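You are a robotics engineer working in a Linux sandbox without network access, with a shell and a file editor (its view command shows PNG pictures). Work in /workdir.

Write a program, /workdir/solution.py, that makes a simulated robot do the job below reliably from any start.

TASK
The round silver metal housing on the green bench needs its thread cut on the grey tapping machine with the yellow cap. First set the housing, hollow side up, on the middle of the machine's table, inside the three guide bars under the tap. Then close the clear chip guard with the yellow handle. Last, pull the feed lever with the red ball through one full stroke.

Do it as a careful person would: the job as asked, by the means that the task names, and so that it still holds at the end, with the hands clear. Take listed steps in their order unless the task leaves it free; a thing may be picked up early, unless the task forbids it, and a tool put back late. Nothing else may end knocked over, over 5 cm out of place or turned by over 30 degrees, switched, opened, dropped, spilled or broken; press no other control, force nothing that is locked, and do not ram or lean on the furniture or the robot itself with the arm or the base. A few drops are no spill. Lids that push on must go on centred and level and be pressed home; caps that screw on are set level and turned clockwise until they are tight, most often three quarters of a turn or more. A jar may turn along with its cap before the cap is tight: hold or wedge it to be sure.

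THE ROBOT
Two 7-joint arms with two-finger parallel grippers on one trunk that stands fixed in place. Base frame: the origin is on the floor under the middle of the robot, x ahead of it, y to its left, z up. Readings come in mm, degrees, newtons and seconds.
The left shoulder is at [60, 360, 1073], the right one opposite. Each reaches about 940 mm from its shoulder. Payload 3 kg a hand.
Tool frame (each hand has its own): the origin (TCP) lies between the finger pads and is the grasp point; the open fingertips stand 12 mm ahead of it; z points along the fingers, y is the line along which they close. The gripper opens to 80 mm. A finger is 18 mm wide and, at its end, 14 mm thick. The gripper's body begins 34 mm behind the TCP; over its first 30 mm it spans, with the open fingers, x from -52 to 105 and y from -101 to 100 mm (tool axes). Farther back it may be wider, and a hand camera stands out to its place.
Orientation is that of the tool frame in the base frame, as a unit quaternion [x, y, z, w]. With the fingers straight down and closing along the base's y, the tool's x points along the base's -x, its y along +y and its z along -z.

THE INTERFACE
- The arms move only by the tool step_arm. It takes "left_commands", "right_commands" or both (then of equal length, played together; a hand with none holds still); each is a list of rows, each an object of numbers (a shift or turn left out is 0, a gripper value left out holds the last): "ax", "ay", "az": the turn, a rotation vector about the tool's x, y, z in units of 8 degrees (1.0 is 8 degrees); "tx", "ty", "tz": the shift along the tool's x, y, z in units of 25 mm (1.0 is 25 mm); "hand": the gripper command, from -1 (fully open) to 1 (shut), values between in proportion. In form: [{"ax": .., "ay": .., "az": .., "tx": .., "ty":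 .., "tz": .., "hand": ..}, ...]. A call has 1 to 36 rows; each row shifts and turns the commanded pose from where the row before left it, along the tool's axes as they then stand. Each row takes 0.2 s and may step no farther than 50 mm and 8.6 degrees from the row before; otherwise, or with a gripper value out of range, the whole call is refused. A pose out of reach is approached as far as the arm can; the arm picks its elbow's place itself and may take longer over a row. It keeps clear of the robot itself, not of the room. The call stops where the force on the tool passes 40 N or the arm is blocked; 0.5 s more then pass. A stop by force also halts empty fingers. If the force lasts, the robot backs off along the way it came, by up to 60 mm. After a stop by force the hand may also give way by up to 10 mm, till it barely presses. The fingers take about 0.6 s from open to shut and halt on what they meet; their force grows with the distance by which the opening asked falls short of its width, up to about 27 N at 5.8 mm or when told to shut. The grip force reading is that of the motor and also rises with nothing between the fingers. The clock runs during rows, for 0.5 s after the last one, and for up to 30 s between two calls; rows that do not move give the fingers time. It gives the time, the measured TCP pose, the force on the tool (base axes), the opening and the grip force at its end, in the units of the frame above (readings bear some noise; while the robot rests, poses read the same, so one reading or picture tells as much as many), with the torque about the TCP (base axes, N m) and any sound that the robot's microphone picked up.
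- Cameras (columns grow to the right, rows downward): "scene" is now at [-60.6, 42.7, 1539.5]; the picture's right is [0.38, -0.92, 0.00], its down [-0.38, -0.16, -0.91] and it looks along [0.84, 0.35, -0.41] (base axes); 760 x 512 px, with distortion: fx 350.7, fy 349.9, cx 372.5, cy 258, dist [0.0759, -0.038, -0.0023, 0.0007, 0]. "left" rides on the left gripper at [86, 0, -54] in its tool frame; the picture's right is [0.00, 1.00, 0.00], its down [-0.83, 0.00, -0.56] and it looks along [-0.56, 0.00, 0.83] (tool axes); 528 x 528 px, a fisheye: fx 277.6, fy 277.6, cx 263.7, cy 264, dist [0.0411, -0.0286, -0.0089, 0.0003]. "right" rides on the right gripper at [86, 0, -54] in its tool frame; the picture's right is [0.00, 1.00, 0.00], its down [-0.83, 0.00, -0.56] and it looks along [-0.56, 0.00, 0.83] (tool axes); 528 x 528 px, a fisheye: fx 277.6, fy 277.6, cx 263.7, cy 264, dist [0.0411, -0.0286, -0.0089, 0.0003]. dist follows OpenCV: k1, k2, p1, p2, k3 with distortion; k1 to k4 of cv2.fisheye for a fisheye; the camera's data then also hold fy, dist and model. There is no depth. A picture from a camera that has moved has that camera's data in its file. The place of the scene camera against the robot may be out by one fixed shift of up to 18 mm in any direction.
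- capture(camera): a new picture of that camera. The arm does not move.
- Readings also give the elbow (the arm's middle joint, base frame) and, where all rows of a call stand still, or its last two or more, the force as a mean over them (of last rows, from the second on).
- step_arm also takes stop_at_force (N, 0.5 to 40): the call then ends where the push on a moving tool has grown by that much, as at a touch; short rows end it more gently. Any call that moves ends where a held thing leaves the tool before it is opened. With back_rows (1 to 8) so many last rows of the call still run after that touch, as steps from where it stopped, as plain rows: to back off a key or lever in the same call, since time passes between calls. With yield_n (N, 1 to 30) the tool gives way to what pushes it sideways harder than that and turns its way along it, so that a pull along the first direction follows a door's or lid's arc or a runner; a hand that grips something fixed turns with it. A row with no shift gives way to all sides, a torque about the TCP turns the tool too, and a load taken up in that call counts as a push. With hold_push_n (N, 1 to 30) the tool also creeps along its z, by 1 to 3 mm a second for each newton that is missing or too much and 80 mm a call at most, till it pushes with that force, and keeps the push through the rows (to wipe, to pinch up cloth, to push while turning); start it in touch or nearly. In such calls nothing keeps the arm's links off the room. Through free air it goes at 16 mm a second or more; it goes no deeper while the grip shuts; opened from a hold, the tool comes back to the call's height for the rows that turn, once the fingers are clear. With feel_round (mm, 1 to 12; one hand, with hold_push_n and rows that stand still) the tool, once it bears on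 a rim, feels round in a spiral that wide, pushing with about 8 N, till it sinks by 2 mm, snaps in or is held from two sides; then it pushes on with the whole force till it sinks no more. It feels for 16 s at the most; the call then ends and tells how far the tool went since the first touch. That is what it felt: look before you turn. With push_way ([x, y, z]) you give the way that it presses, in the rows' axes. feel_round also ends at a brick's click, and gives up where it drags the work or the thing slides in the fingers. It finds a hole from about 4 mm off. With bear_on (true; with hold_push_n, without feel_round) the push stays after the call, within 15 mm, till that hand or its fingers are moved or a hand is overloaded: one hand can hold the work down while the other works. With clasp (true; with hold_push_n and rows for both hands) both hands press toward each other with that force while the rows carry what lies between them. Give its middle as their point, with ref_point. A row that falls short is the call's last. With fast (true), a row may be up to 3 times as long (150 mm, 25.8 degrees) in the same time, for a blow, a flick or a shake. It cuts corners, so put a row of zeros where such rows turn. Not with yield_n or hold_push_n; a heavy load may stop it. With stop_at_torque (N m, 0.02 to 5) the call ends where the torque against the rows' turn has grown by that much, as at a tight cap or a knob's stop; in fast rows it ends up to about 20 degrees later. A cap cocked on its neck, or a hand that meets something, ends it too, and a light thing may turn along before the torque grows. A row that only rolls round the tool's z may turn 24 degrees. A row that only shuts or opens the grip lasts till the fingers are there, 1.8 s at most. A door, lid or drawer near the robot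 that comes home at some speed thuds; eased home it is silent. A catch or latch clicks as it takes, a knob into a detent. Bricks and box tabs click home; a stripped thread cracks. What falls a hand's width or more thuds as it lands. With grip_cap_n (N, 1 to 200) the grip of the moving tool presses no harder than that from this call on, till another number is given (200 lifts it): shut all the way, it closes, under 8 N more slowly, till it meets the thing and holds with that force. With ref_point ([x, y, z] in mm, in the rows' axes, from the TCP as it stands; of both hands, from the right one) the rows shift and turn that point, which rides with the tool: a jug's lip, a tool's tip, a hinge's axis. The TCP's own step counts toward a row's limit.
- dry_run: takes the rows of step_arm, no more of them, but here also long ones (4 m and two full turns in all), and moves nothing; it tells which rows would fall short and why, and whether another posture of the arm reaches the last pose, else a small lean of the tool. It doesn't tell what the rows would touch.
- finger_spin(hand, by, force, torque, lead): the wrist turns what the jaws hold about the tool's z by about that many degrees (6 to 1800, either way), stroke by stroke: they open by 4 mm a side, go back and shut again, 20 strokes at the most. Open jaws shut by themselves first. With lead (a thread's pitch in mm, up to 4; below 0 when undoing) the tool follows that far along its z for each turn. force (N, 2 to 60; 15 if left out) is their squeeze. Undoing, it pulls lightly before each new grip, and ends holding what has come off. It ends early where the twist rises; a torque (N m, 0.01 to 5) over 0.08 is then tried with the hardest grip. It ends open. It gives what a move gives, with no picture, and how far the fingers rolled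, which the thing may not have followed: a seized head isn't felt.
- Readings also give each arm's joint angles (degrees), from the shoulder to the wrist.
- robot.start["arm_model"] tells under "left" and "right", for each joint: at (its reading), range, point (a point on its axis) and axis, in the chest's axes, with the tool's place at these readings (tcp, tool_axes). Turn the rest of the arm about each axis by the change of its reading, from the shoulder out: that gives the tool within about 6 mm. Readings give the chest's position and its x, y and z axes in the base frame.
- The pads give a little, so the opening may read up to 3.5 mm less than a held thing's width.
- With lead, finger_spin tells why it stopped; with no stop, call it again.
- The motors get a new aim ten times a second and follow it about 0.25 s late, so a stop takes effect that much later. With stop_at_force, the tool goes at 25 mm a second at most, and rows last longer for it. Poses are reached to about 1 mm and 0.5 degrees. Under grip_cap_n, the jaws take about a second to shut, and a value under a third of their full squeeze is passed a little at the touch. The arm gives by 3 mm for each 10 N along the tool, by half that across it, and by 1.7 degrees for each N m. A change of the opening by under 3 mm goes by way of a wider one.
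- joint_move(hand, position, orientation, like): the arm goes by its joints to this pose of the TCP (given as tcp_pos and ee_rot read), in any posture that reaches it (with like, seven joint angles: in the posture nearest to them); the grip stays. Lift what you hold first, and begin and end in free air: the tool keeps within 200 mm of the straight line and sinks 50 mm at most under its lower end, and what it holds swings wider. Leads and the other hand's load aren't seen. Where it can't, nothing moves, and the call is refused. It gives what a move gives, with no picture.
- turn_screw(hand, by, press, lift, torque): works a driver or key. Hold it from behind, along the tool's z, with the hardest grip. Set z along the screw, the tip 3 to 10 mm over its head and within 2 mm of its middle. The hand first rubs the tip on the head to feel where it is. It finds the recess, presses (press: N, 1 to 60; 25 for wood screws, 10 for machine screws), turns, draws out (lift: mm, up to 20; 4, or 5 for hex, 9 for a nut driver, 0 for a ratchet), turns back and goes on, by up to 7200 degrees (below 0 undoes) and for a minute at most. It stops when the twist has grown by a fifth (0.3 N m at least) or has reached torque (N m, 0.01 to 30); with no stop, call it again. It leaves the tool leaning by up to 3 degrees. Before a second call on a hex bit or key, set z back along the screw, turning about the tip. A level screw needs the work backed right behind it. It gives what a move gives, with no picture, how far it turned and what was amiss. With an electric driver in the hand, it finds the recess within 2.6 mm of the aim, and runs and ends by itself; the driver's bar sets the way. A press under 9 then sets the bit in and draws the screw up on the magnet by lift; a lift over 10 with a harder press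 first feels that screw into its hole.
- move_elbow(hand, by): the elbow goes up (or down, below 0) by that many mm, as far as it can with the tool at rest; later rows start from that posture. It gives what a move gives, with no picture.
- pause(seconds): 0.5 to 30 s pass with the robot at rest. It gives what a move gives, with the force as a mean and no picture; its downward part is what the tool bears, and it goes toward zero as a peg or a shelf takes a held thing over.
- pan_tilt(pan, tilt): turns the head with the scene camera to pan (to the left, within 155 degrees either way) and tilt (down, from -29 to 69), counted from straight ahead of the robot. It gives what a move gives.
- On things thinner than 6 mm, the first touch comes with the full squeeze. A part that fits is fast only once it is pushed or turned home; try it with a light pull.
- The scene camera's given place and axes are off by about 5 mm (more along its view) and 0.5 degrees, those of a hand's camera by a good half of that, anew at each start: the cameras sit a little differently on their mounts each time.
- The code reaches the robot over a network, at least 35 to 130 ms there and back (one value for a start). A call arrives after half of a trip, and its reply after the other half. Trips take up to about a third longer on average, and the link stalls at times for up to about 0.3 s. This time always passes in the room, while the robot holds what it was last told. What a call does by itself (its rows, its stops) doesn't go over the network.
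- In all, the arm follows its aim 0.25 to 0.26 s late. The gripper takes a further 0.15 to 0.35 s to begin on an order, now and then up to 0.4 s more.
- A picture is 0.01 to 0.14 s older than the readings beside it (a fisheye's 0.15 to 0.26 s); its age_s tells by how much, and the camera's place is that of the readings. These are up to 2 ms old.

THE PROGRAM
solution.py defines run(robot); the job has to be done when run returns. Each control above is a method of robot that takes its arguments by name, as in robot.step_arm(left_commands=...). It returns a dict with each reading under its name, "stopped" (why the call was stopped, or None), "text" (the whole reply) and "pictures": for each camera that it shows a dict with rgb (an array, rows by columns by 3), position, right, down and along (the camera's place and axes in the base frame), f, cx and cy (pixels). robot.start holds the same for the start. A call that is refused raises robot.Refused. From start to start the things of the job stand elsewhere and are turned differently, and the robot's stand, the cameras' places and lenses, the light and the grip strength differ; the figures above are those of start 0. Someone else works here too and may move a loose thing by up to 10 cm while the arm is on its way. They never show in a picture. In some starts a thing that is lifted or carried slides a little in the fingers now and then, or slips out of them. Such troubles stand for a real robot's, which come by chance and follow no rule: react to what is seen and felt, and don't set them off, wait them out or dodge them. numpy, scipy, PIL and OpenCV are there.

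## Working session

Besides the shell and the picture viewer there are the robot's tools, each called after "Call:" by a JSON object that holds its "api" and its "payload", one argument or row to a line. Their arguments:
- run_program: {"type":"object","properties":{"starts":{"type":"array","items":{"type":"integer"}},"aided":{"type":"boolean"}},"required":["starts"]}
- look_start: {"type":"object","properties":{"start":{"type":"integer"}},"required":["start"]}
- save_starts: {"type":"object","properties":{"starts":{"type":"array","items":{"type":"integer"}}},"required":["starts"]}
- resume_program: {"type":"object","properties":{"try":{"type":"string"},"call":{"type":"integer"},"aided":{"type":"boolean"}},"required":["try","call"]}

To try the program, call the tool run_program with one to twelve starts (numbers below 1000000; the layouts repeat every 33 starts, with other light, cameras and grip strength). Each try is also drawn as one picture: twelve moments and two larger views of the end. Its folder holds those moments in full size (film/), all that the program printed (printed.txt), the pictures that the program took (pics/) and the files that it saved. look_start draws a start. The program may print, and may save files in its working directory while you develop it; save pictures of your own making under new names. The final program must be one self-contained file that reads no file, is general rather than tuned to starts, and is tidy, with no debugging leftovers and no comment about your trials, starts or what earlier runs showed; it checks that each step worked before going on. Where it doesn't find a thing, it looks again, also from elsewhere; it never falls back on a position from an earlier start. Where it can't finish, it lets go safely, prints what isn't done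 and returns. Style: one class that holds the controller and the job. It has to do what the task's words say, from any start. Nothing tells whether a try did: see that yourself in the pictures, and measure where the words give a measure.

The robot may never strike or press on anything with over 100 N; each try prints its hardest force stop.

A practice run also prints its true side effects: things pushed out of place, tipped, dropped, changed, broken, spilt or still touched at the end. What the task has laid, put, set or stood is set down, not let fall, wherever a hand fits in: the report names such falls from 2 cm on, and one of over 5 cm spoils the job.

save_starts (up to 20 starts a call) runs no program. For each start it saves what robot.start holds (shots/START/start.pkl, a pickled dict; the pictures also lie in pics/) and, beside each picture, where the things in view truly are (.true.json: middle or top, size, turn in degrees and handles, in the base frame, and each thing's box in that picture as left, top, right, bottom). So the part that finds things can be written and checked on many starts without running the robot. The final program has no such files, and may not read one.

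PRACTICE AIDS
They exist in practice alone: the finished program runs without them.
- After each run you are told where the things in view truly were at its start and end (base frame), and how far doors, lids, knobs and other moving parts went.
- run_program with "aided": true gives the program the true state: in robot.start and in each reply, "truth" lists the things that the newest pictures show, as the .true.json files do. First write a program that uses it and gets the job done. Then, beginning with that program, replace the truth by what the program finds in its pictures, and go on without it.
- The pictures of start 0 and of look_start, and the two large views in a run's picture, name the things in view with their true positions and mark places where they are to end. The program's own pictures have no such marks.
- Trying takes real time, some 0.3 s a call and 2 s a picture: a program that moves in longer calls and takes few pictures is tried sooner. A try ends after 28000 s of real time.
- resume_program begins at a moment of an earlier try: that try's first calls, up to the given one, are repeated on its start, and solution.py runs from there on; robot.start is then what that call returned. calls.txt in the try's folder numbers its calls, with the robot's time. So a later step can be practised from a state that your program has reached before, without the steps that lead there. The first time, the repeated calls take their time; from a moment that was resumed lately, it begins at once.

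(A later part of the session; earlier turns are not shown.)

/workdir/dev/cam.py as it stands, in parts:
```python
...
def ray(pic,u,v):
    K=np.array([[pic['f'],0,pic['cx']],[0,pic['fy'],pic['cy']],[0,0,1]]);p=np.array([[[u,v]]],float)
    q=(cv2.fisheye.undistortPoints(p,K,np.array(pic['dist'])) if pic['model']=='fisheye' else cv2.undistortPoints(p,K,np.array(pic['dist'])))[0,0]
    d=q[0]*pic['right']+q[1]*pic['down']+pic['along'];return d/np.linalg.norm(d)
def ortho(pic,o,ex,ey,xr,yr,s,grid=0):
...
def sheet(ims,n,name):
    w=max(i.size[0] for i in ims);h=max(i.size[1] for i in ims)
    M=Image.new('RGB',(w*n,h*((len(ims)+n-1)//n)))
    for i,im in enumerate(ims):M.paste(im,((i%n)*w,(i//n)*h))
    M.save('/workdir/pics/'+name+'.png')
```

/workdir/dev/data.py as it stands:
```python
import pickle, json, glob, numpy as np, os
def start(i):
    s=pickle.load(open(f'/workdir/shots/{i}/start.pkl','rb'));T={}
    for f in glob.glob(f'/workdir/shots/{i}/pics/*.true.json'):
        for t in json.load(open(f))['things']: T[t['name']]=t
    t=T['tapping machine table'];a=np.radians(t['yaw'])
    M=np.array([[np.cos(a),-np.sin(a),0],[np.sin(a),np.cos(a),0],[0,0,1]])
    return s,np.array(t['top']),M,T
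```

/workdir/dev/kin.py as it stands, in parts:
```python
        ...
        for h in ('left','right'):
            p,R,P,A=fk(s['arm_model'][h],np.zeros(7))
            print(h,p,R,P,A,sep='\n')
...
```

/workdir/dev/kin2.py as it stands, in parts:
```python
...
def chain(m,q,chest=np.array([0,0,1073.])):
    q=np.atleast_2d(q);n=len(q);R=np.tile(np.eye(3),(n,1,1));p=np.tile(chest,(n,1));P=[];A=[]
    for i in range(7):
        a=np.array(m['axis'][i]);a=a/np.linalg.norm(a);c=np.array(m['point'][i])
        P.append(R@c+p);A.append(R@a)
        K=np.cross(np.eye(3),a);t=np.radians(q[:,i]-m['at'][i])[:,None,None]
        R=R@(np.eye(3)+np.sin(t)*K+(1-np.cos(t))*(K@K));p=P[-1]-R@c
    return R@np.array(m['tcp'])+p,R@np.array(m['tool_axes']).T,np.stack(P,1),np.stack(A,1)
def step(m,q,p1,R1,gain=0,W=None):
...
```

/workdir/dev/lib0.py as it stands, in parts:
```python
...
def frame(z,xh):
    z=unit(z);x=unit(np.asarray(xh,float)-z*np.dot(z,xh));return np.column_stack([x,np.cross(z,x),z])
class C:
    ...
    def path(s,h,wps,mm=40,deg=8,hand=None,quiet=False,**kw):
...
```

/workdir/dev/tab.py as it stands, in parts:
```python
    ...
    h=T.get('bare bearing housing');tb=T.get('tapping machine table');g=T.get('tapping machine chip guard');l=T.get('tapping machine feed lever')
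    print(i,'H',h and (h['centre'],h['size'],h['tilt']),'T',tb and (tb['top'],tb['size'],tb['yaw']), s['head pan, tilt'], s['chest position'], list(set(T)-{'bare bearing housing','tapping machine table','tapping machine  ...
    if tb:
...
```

View /workdir/pics/a.png

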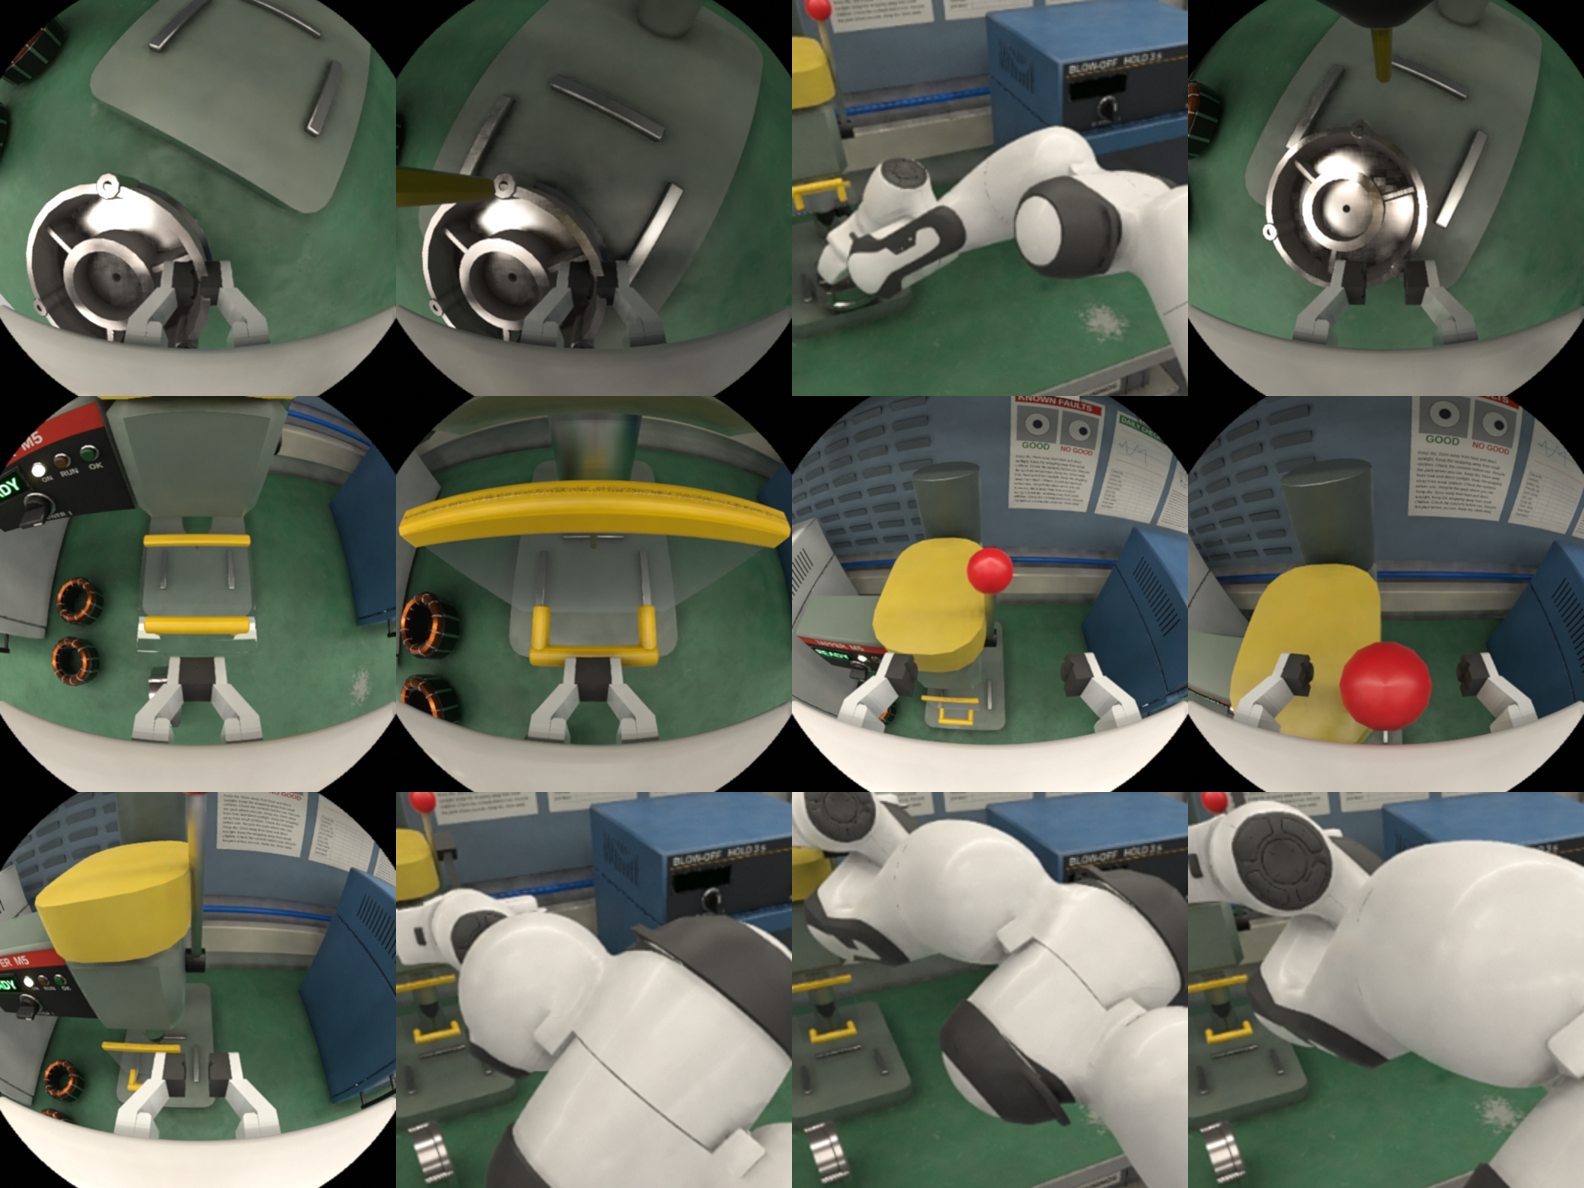

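```bash
cd /workdir; python3 - <<'E'
import sys;sys.path.insert(0,'dev')
from cam import *;from data import *
np.set_printoptions(precision=1,suppress=True,linewidth=150)
s,o,M,T=start(4)
L=lambda d,n,c='right':pickle.load(open('runs/'+d+'/'+n+'.pkl','rb'))['pictures'][c]
A=[];b=[]
for d,n in (('008_start37','l0'),('008_start37','l1'),('003_start4','m6')):
    p=L(d,n);im=p['rgb'].astype(float);m=((im[...,0]>1.6*im[...,1])&(im[...,0]>1.5*im[...,2])&(im[...,0]>60)).astype('u1')
    m=cv2.morphologyEx(m,cv2.MORPH_CLOSE,np.ones((5,5),'u1'))
    cs=cv2.findContours(m,cv2.RETR_EXTERNAL,cv2.CHAIN_APPROX_NONE)[0]
    c=max(cs,key=lambda c:cv2.contourArea(c)**2/(cv2.minEnclosingCircle(c)[1]**2+5))[:,0]
    r=np.array([ray(p,*x) for x in c]);w=np.linalg.lstsq(r,np.ones(len(r)),rcond=None)[0];a=np.arccos(1/np.linalg.norm(w))+.5/277;w/=np.linalg.norm(w)
    print(n,M.T@(p['position']-o),M.T@w*100,np.degrees(a),[M.T@(p['position']+w*R/np.sin(a)-o) for R in (16,17,18)])
    P=np.eye(3)-np.outer(w,w);A.append(P);b.append(P@p['position'])
print(M.T@(np.linalg.lstsq(np.vstack(A),np.hstack(b),rcond=None)[0]-o))
d='008_start37'
ims=[ortho(L(d,'l0'),o+[0,0,415],M[:,1],-M[:,0],(-130,130),(-100,220),1.6,20),ortho(L(d,'c3'),o+[0,0,8],M[:,1],-M[:,0],(-130,130),(-120,230),1.5,10),
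ortho(L(d,'d3'),o+M@[62,0,0],M[:,1],[0,0,1],(-100,100),(80,260),2.6,10),ortho(L(d,'d1'),o+M@[30,0,0],M[:,1],[0,0,1],(-260,100),(200,420),1.45,20),
ortho(L('003_start4','m6'),o+M@[30,0,0],M[:,1],[0,0,1],(-260,100),(200,560),1.45,20),ortho(L('003_start4','m4'),o+M@[0,50,0],-M[:,0],[0,0,1],(-200,240),(100,460),1.2,20)]
sheet(ims,3,'a')
E
```

```text
l0 [138.3  68.  591. ] [-73.5  -0.1 -67.8] 6.511755734030937 [array([ 34.6,  67.8, 495.4]), array([ 28.1,  67.8, 489.4]), array([ 21.6,  67.8, 483.4])]
l1 [ 45.6  68.5 564.3] [-27.1  -0.6 -96.3] 12.135371479474435 [array([ 25. ,  68.1, 491. ]), array([ 23.7,  68. , 486.5]), array([ 22.4,  68. , 481.9])]
m6 [385.1   1.5 368.5] [-38.5 -55.7 -73.6] 4.657594086510986 [array([ 309.2, -108.2,  223.5]), array([ 304.5, -115.1,  214.4]), array([ 299.8, -121.9,  205.3])]
[209.4  64.  544.4]
```

View /workdir/pics/a.png

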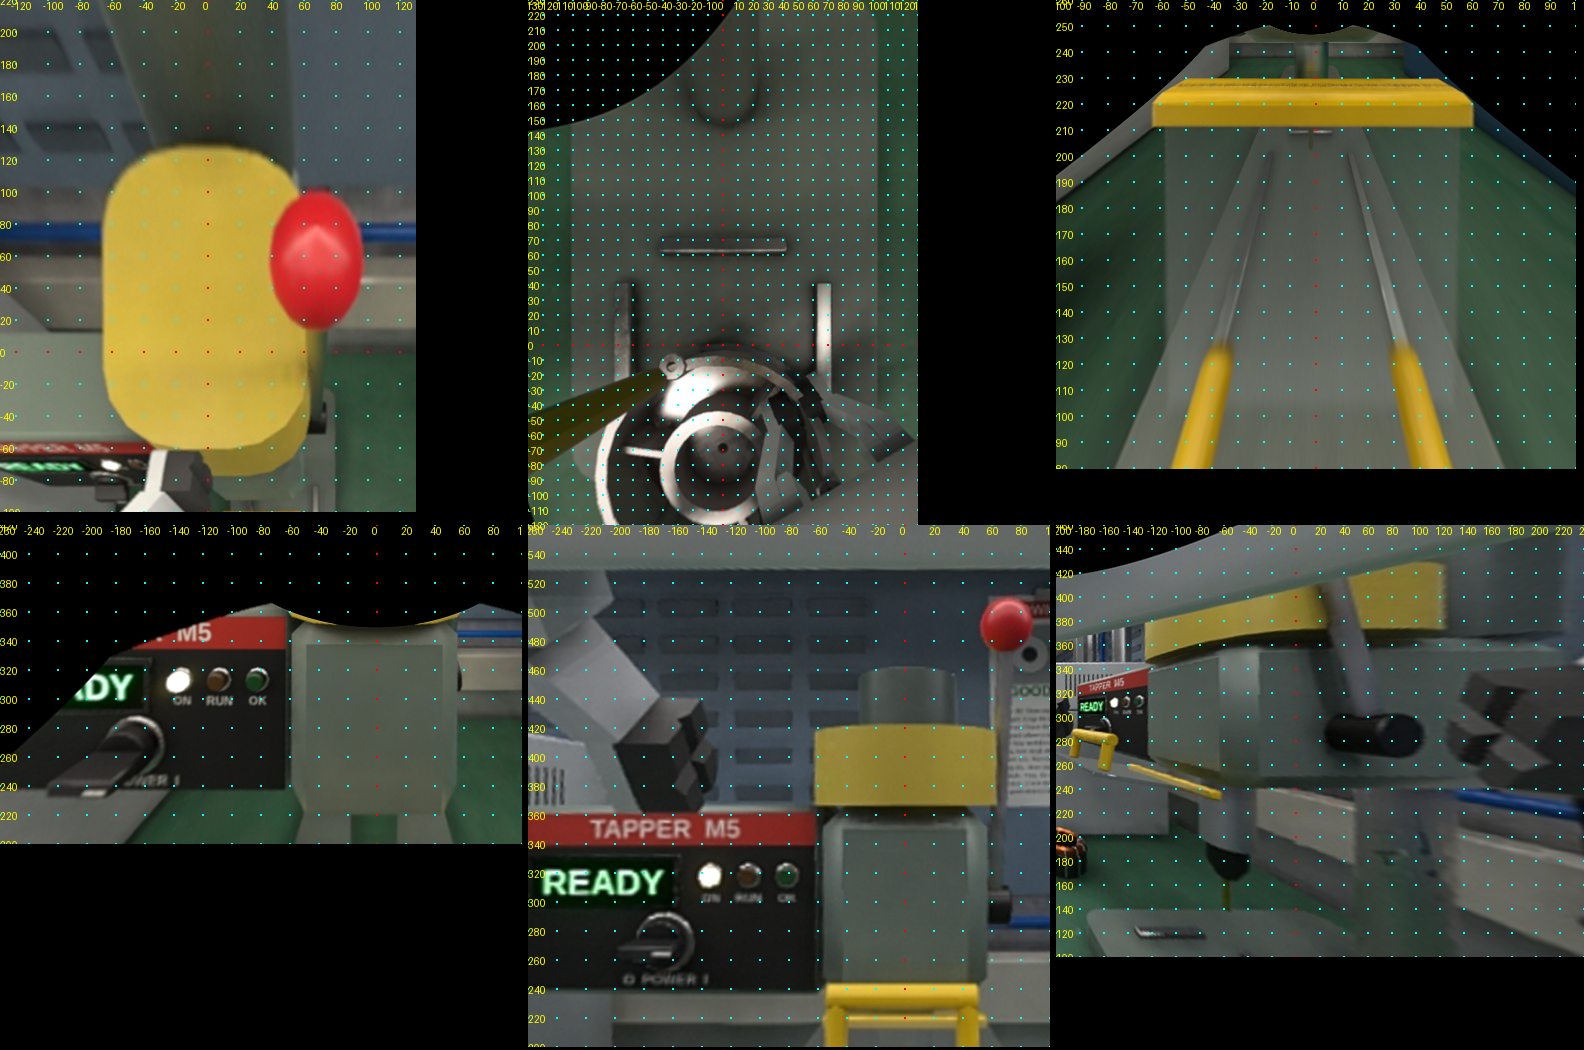

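```bash
cd /workdir
mkdir -p src; cat > src/a_head.py <<'E'
"""Cut the housing's thread: set it on the tapping machine, shut the guard, pull the lever.

Lengths are in mm and angles in degrees. Poses are 4 x 4 matrices. Most of the job is laid
out in the machine's frame: its origin is the middle of the table's top, x points to the
machine's front, y to the right of someone who faces it, and z up.
"""
import itertools

import cv2
import numpy as np
from scipy.spatial.transform import Rotation

HANDS = {"left": 1, "right": -1}

# The bench and the machine.
TABLE_HEIGHT = 835.0
BENCH = -35.0
TABLE_FRONT = 105.0
GUARD_HINGE = np.array([62.0, 0.0, 230.0])
GUARD_OPEN = 100.0
HANDLE = np.array([31.7, 0.0, -84.8])  # the handle's bar, from the hinge of the shut guard
HANDLE_RADIUS = 6.0
LEVER_PIVOT = np.array([-30.0, 70.0, 285.0])
BALL = np.array([53.1, 0.0, 198.0])  # from the pivot, with the lever at rest
BALL_RADIUS = 18.0
STROKE = 100.0

# Upright blocks: x from, x to, y from, y to, z from, z to, radius of the upright edges.
BENCH_TOP = (-450, 405, -1500, 1500, -80, BENCH, 0)
TABLE = (-215, TABLE_FRONT, -110, 110, BENCH, 0, 22)
LEVER = (-45, 42, 52, 88, 270, 502, 15)
FIXTURES = (
    (-4, 4, -4, 4, 95, 130, 4),  # tap
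    (-21, 21, -21, 21, 128, 240, 21),  # chuck and quill
    (-220, 52, -57, 57, 235, 365, 15),  # head
    (-125, 60, -60, 60, 362, 416, 40),  # cap
    (-220, -120, -50, 50, 0, 540, 50),  # column and motor
    (-60, 50, -268, -57, 236, 362, 0),  # control box
    (-450, 190, -1000, -378, BENCH, 420, 0),  # oven
    (-450, 172, 405, 850, BENCH, 400, 0),  # blow-off cabinet
)
GUARD = (  # from the hinge of the shut guard
    (-3, 3, -58, 58, -127, 4, 0),
    (0, 38, -45, 45, -91, -79, 0),
)
COIL_RADIUS = 50.0
COIL_HEIGHT = 62.0

# The housing. Its place is the middle of its rim.
HOUSING_RADIUS = 55.0
HOUSING_HEIGHT = 40.0
LUG_REACH = 60.0
WALL_RADIUS = 49.5  # where the fingers close on the wall
WALL_OPENING = 24.0
GRIP_DEPTH = 5.0  # of the TCP under the rim

# Balls that cover the hand and wrist: x, y, z in the tool frame, and radius.
HAND_BALLS = np.array(
    [(0, y, -55, 22) for y in np.linspace(-80, 80, 7)]
    + [(0, y, -86, 30) for y in np.linspace(-72, 72, 5)]
    + [(-34, 0, -70, 20), (94, 0, -66, 21), (58, 0, -88, 12), (0, 62, -128, 30)]
    + [(0, 0, z, 48) for z in (-135, -170, -205, -240)], float)
# Balls that cover the forearm: up from the wrist, along the wrist's axis, and radius.
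FOREARM_BALLS = np.array(
    [(0, 0, 55), (0, 45, 52), (0, 82, 48), (75, 88, 36), (150, 70, 40), (230, 0, 60),
     (310, 0, 68)], float)


class Unfinished(Exception):
    """The job cannot go on."""


class TappingJob:
    """The controller of the two arms, their eyes, and the job itself."""

    def __init__(self, robot):
        self.robot = robot
        self.readings = dict(robot.start)
        self.aims = {hand: self.measured_pose(hand) for hand in HANDS}
        self.random = np.random.default_rng(0)
        self.hand = None
        self.machine = None
        self.housing = None
        self.lugs = None
        self.coils = []
        self.guard = GUARD_OPEN

    # ------------------------------------------------------------------ geometry

    @staticmethod
    def pose(position=(0, 0, 0), axis="z", angle=0.0):
        """A pose at a position, turned about one axis."""
        pose = np.eye(4)
        i, j = {"y": (2, 0), "z": (0, 1)}[axis]
        cos, sin = np.cos(np.radians(angle)), np.sin(np.radians(angle))
        pose[i, i], pose[i, j], pose[j, i], pose[j, j] = cos, -sin, sin, cos
        pose[:3, 3] = position
        return pose

    @staticmethod
    def carried(pose, points):
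        """Points of a pose's own frame, in the frame that the pose is given in."""
        return np.asarray(points) @ pose[:3, :3].T + pose[:3, 3]

    def tool(self, position, heading, tilt):
        """A tool pose with its camera on top and its fingers closing along a level line.

        At heading 0 it faces the machine; the tilt is counted from straight down.
        """
        return self.pose(position, "z", heading + 180) @ self.pose(axis="y", angle=-tilt) \
            @ np.diag([1.0, -1.0, -1.0, 1.0])

    def backed(self, pose, distance):
        """The tool pose drawn back along its fingers."""
        return pose @ self.pose((0, 0, -distance))

    def handle_at(self, angle):
        return self.carried(self.pose(GUARD_HINGE, "y", -angle), HANDLE)

    def ball_at(self, angle):
        return self.carried(self.pose(LEVER_PIVOT, "y", angle), BALL)

    @staticmethod
    def leg(start, end):
        """The shift and the rotation vector (in the start's axes) between poses."""
        turn = np.swapaxes(start[..., :3, :3], -1, -2) @ end[..., :3, :3]
        return end[..., :3, 3] - start[..., :3, 3], Rotation.from_matrix(turn).as_rotvec()

    # ------------------------------------------------------------------ controller

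    def call(self, control, **arguments):
        """Use a control of the robot and keep its readings."""
        reply = getattr(self.robot, control)(**arguments)
        self.readings.update(reply)
        return reply

    def reading(self, name):
        return np.array(self.readings[f"{self.hand}_{name}"], float)

    def measured_pose(self, hand):
        pose = self.pose(self.readings[f"{hand}_tcp_pos"])
        pose[:3, :3] = Rotation.from_quat(self.readings[f"{hand}_ee_rot"]).as_matrix()
        return pose

    def here(self):
        """The working hand's measured pose in the machine's frame."""
        return np.linalg.inv(self.machine) @ self.measured_pose(self.hand)

    def play(self, rows, **options):
        """Play rows on the working hand; tell whether they all ran."""
        for first in range(0, len(rows), 36):
            commands = {f"{self.hand}_commands": rows[first:first + 36]}
            if self.call("step_arm", **commands, **options)["stopped"]:
                self.call("pause", seconds=0.5)
                self.aims[self.hand] = self.measured_pose(self.hand)
                return False
        return True

    def move(self, *poses, pace=25.0, touch=None):
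        """Go straight through poses of the machine's frame; tell whether the hand got there.

        The pace is in mm a row. With touch, the move ends at a push of so many newtons.
        """
        rows, aim = [], self.aims[self.hand]
        for goal in self.machine @ np.array(poses):
            shift, turn = self.leg(aim, goal)
            count = int(max(np.linalg.norm(shift) / pace,
                            np.degrees(np.linalg.norm(turn)) / np.clip(pace / 4, 1.5, 6))) + 1
            axes, step = aim[:3, :3], Rotation.from_rotvec(turn / count).as_matrix()
            for _ in range(count):
                row = np.concatenate([np.degrees(turn) / 8, axes.T @ shift / 25]) / count
                rows.append(dict(zip(("ax", "ay", "az", "tx", "ty", "tz"), row.tolist())))
                axes = axes @ step
            aim = goal
        rest = [{"tz": 0.0}]
        if not self.play(rows + rest, **({"stop_at_force": touch} if touch else {})):
            return False
        reached = self.measured_pose(self.hand)
        shift, turn = self.leg(reached, aim)
        miss, twist = np.linalg.norm(shift), np.degrees(np.linalg.norm(turn))
        self.aims[self.hand] = aim if miss < 4 and twist < 1.5 else reached
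        return miss < 10 and twist < 4

    def set_fingers(self, opening):
        """Open the fingers to a width, or shut them with 0; give the width they came to."""
        for _ in range(3):
            ran = self.play([{"hand": 1 - opening / 40}] + [{"tz": 0.0}] * 2)
            if ran and (opening == 0 or abs(self.reading("grip_width") - opening) < 3):
                break
        return float(self.reading("grip_width"))

    def picture(self, camera):
        """A picture taken at rest, with its camera's data in the base frame."""
        self.call("pause", seconds=0.5)
        return dict(self.call("capture", camera=camera)["pictures"][camera])

    def park(self, hand):
        """Bring an arm, by its joints, to its waiting pose beside the trunk."""
        pose = self.tool((330, 400 * HANDS[hand], 1400), 180 - 20 * HANDS[hand], 0)
        self.call("joint_move", hand=hand, position=pose[:3, 3].tolist(),
                  orientation=Rotation.from_matrix(pose[:3, :3]).as_quat().tolist(),
                  like=[-8.0, -30.0, 0.0, 98.0, 0.0, 112.0, -188.0 + 20])
        self.aims[hand] = self.measured_pose(hand)

E
cat > src/b_plan.py <<'E'
    # ------------------------------------------------------------------ planning

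    def arm(self, hand, angles):
        """For rows of joint angles: the tool's pose, and a point and an axis of each joint."""
        model = self.robot.start["arm_model"][hand]
        turn = np.tile(np.array(self.readings["chest axes"], float).T, (len(angles), 1, 1))
        shift = np.tile(np.array(self.readings["chest position"], float), (len(angles), 1))
        changes = np.radians(angles - model["at"]).T[..., None, None]
        points, axes = [], []
        for point, axis, change in zip(np.array(model["point"]), np.array(model["axis"]), changes):
            points.append(turn @ point + shift)
            axes.append(turn @ axis)
            cross = np.cross(np.eye(3), axis / np.linalg.norm(axis))
            turn = turn @ (np.eye(3) + np.sin(change) * cross
                           + (1 - np.cos(change)) * (cross @ cross))
            shift = points[-1] - turn @ point
        tool = np.tile(np.eye(4), (len(angles), 1, 1))
        tool[:, :3, :3] = turn @ np.array(model["tool_axes"]).T
        tool[:, :3, 3] = turn @ np.array(model["tcp"]) + shift
        return tool, np.stack(points, 1), np.stack(axes, 1)

    @staticmethod
    def offsets(points, blocks):
        """How far points lie beside, and over or under, each of some upright blocks."""
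        blocks = np.array(blocks, np.float32)
        low, high, radius = blocks[:, 0:6:2], blocks[:, 1:6:2], blocks[:, 6]
        x, y, z = (np.abs(points[..., i, None].astype(np.float32) - (low + high)[:, i] / 2)
                   - (high - low)[:, i] / 2 for i in range(3))
        return np.hypot(np.maximum(x + radius, 0), np.maximum(y + radius, 0)) - radius, z

    def distance(self, points, blocks):
        beside, over = self.offsets(points, blocks)
        return np.hypot(np.maximum(beside, 0), np.maximum(over, 0)).min(-1)

    def coil_blocks(self):
        r = COIL_RADIUS + 6
        return [(x - r, x + r, y - r, y + r, BENCH, BENCH + COIL_HEIGHT, r) for x, y in self.coils]

    def clearance(self, hand, tool, points, axes, guard, handled):
        """The least distance between the arm, in each of its postures, and the room."""
        side = HANDS[hand]
        fingers = [(0, y * s, z, 11) for y, z in ((19, 2), (34, -22)) for s in (1, -1)]
        own = np.vstack([HAND_BALLS, fingers]) * (1, side, 1, 1)
        upward = axes[:, 4] * side
        forearm = (points[:, None, 5] + FOREARM_BALLS[:, 0, None] * upward[:, None]
                   - FOREARM_BALLS[:, 1, None] * side * axes[:, None, 5])
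        centres = np.concatenate([
            forearm, own[:, :3] @ np.swapaxes(tool[:, :3, :3], 1, 2) + tool[:, None, :3, 3]], 1)
        centres = self.carried(np.linalg.inv(self.machine), centres)
        radii = np.concatenate([FOREARM_BALLS[:, 2], own[:, 3]])
        blocks = list(FIXTURES) + self.coil_blocks() + ([] if handled == "lever" else [LEVER])
        room = np.minimum(self.distance(centres, blocks),
                          self.distance(centres, (BENCH_TOP, TABLE)) + 10)
        others = {"guard": self.distance(
            self.carried(np.linalg.inv(self.pose(GUARD_HINGE, "y", -guard)), centres), GUARD)}
        if handled is None and self.housing is not None:
            x, y, z = self.housing[:3, 3]
            r = LUG_REACH
            others["housing"] = self.distance(centres, [(x - r, x + r, y - r, y + r, BENCH, z, r)])
        for name, apart in others.items():
            if name == handled:
                apart = apart + np.where(np.arange(len(radii)) >= len(radii) - 4, 100, 8)
            room = np.minimum(room, apart)
        return (room - radii).min(1)

    def rehearse(self, hand, routes, handled=None, guards=None, angles=None):
        """Follow routes of poses with the arm's model, from its present posture or given ones.

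        Gives each route's margin and the posture that it ends in. A margin is the clearance in
        mm, less where the arm falls short, is stretched or comes near a joint's end; over 0
        the route can be taken. Handled names what the fingers may touch.
        """
        routes = self.machine @ np.asarray(routes)
        if angles is None:
            angles = np.tile(np.array(self.readings[f"{hand}_joint angles"]), (len(routes), 1))
        low, high = np.array(self.robot.start["arm_model"][hand]["range"]).T
        tool, points, axes = self.arm(hand, angles)
        start, margin = tool, np.full(len(routes), 30.0)
        guards = [self.guard] * routes.shape[1] if guards is None else guards
        for index, guard in enumerate(guards):
            shift, turn = self.leg(start, routes[:, index])
            count = int(max(np.linalg.norm(shift, axis=1).max() / 25,
                            np.linalg.norm(turn, axis=1).max() / 0.12)) + 1
            for step in range(1, count + 1):
                goal = start.copy()
                goal[:, :3, 3] += shift * step / count
                goal[:, :3, :3] = start[:, :3, :3] @ Rotation.from_rotvec(
                    turn * step / count).as_matrix()
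                for _ in range(4 if step == count else 2):
                    angles = np.clip(angles + self.joint_step(tool, points, axes, goal), low, high)
                    tool, points, axes = self.arm(hand, angles)
                miss, twist = (np.linalg.norm(part, axis=1) for part in self.leg(tool, goal))
                shown = guard + (guards[max(index - 1, 0)] - guard) * (1 - step / count)
                margin = np.minimum.reduce([
                    margin, self.clearance(hand, tool, points, axes, shown, handled),
                    np.maximum(40 - 12 * (miss + 200 * twist), -200),
                    4 + 2 * np.minimum(angles - low, high - angles).min(1),
                    4 + np.abs(angles[:, 3] - 27)])
            start = routes[:, index]
        return margin, angles

    @staticmethod
    def joint_step(tool, points, axes, goal):
        """The least change of the joints that takes the tool to a nearby pose."""
        jacobian = np.concatenate([np.cross(axes, tool[:, None, :3, 3] - points) / 300, axes], 2)
        turn = goal[:, :3, :3] @ np.swapaxes(tool[:, :3, :3], 1, 2)
        error = np.concatenate([(goal - tool)[:, :3, 3] / 300,
                                Rotation.from_matrix(turn).as_rotvec()], 1)
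        square = np.swapaxes(jacobian, 1, 2) @ jacobian + 3e-4 * np.eye(6)
        change = np.degrees(jacobian @ np.linalg.solve(square, error[..., None]))[..., 0]
        return change / np.maximum(np.abs(change).max(1, keepdims=True) / 15, 1)

    def bearing(self, hand, point):
        """The heading that points from a shoulder to a point of the machine's frame."""
        shoulder = np.add(self.robot.start["arm_model"][hand]["point"][0],
                          self.readings["chest position"])
        x, y, _ = self.carried(np.linalg.inv(self.machine), shoulder) - point
        return np.degrees(np.arctan2(y, x))

    def approaches(self, hand, goal):
        """Ways to a pose, each with a cost: straight, or round by the space before the machine."""
        start = np.linalg.inv(self.machine) @ self.measured_pose(hand)
        ways = [([start, start, goal], 0.0)]
        middle = (start[:3, 3] + goal[:3, 3]) / 2
        for x, aside, tilt in itertools.product((200, 260, 320), (-130, 0, 130), (15, 40)):
            heading = self.bearing(hand, np.array([x - 200, middle[1] + aside, 0]))
            corners = [self.tool((x, middle[1] + aside, max(end[2, 3], 90)), heading, tilt)
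                       for end in (start, goal)]
            ways.append((corners + [goal], 4 + abs(aside) / 100))
        return ways

    def plan(self, hand, routes, costs, **scene):
        """The best of some routes: its worth, its index and the way to its first pose."""
        routes, costs = np.asarray(routes), np.asarray(costs, float)
        _, postures = self.rehearse(hand, routes[:, :1])
        worth = self.rehearse(hand, routes, angles=postures, **scene)[0] - costs
        ranked = np.argsort(-worth)
        ranked = np.concatenate([ranked[:3], ranked[3:36:4]])
        options = [(index, way, cost + costs[index]) for index in ranked
                   for way, cost in self.approaches(hand, routes[index, 0])]
        indices, ways, costs = (np.array(column) for column in zip(*options))
        before, postures = self.rehearse(hand, ways)
        margin = np.minimum(
            before + 3, self.rehearse(hand, routes[indices], angles=postures, **scene)[0])
        best = np.argmax(np.where(margin > 2, margin - costs, margin - 1000))
        return (margin[best] - costs[best] if margin[best] > 2 else -np.inf), \
            indices[best], ways[best]

    def begin(self, what, options, opening=None, **scene):
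        """Take a hand to the start of the best route for a task, and give that route.

        Options gives, for a hand, a list of (route, cost). The working hand stays in use
        unless the other would do clearly better.
        """
        plans = {}
        for hand in sorted(HANDS, key=lambda name: name != self.hand):
            routes, costs = zip(*options(hand))
            worth, index, way = self.plan(hand, routes, costs, **scene)
            plans[hand] = (worth + (8 if hand == self.hand else 0), routes[index], way)
            if hand == self.hand and worth > 8:
                break
        hand = max(plans, key=lambda name: plans[name][0])
        worth, route, way = plans[hand]
        if worth == -np.inf:
            raise Unfinished(f"no arm has a clear way to {what}")
        if hand != self.hand:
            self.withdraw()
            self.hand = hand
        if not self.move(*way):
            raise Unfinished(f"the arm was held up on its way to {what}")
        if opening is not None:
            self.set_fingers(opening)
        return list(route)

    def withdraw(self):
        """Take the working hand away from the machine and park it."""
        if self.hand is None:
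            return
        spots = [self.tool((x, y, 520), self.bearing(self.hand, np.array([x - 200, y, 0])), 15)
                 for x in (300, 380) for y in (-150, 0, 150)]
        worth, _, way = self.plan(self.hand, [[spot] for spot in spots], [0] * len(spots))
        if worth == -np.inf or not self.move(*way):
            raise Unfinished("the arm found no clear way back from the machine")
        self.park(self.hand)
        self.hand = None

E
```

```text
(no output)
```

```bash
cd /workdir && ls -la . src dev
```

```text
.:
total 44
drwxr-xr-x  8 agent agent 4096 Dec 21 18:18 .
drwxr-xr-x 22 root  root  4096 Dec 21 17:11 ..
drwxr-xr-x  2 agent agent 4096 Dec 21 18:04 dev
drwxr-xr-x  2 agent agent 4096 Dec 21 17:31 pics
drwxr-xr-x 11 agent agent 4096 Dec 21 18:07 runs
drwxr-xr-x 22 agent agent 4096 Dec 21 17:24 shots
-rw-r--r--  1 agent agent 6747 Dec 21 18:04 solution.py
drwxr-xr-x  2 agent agent 4096 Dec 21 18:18 src
drwxr-xr-x  3 agent agent 4096 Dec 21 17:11 start0

dev:
total 32
drwxr-xr-x 2 agent agent 4096 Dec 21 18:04 .
drwxr-xr-x 8 agent agent 4096 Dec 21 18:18 ..
-rw-r--r-- 1 agent agent 2028 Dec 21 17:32 cam.py
-rw-r--r-- 1 agent agent  417 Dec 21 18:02 data.py
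-rw-r--r-- 1 agent agent 1169 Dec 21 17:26 kin.py
-rw-r--r-- 1 agent agent  969 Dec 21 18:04 kin2.py
-rw-r--r-- 1 agent agent 3455 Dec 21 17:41 lib0.py
-rw-r--r-- 1 agent agent 1230 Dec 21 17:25 tab.py

src:
total 32
drwxr-xr-x 2 agent agent  4096 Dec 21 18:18 .
drwxr-xr-x 8 agent agent  4096 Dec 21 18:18 ..
-rw-r--r-- 1 agent agent  8447 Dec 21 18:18 a_head.py
-rw-r--r-- 1 agent agent 10461 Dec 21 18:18 b_plan.py
```

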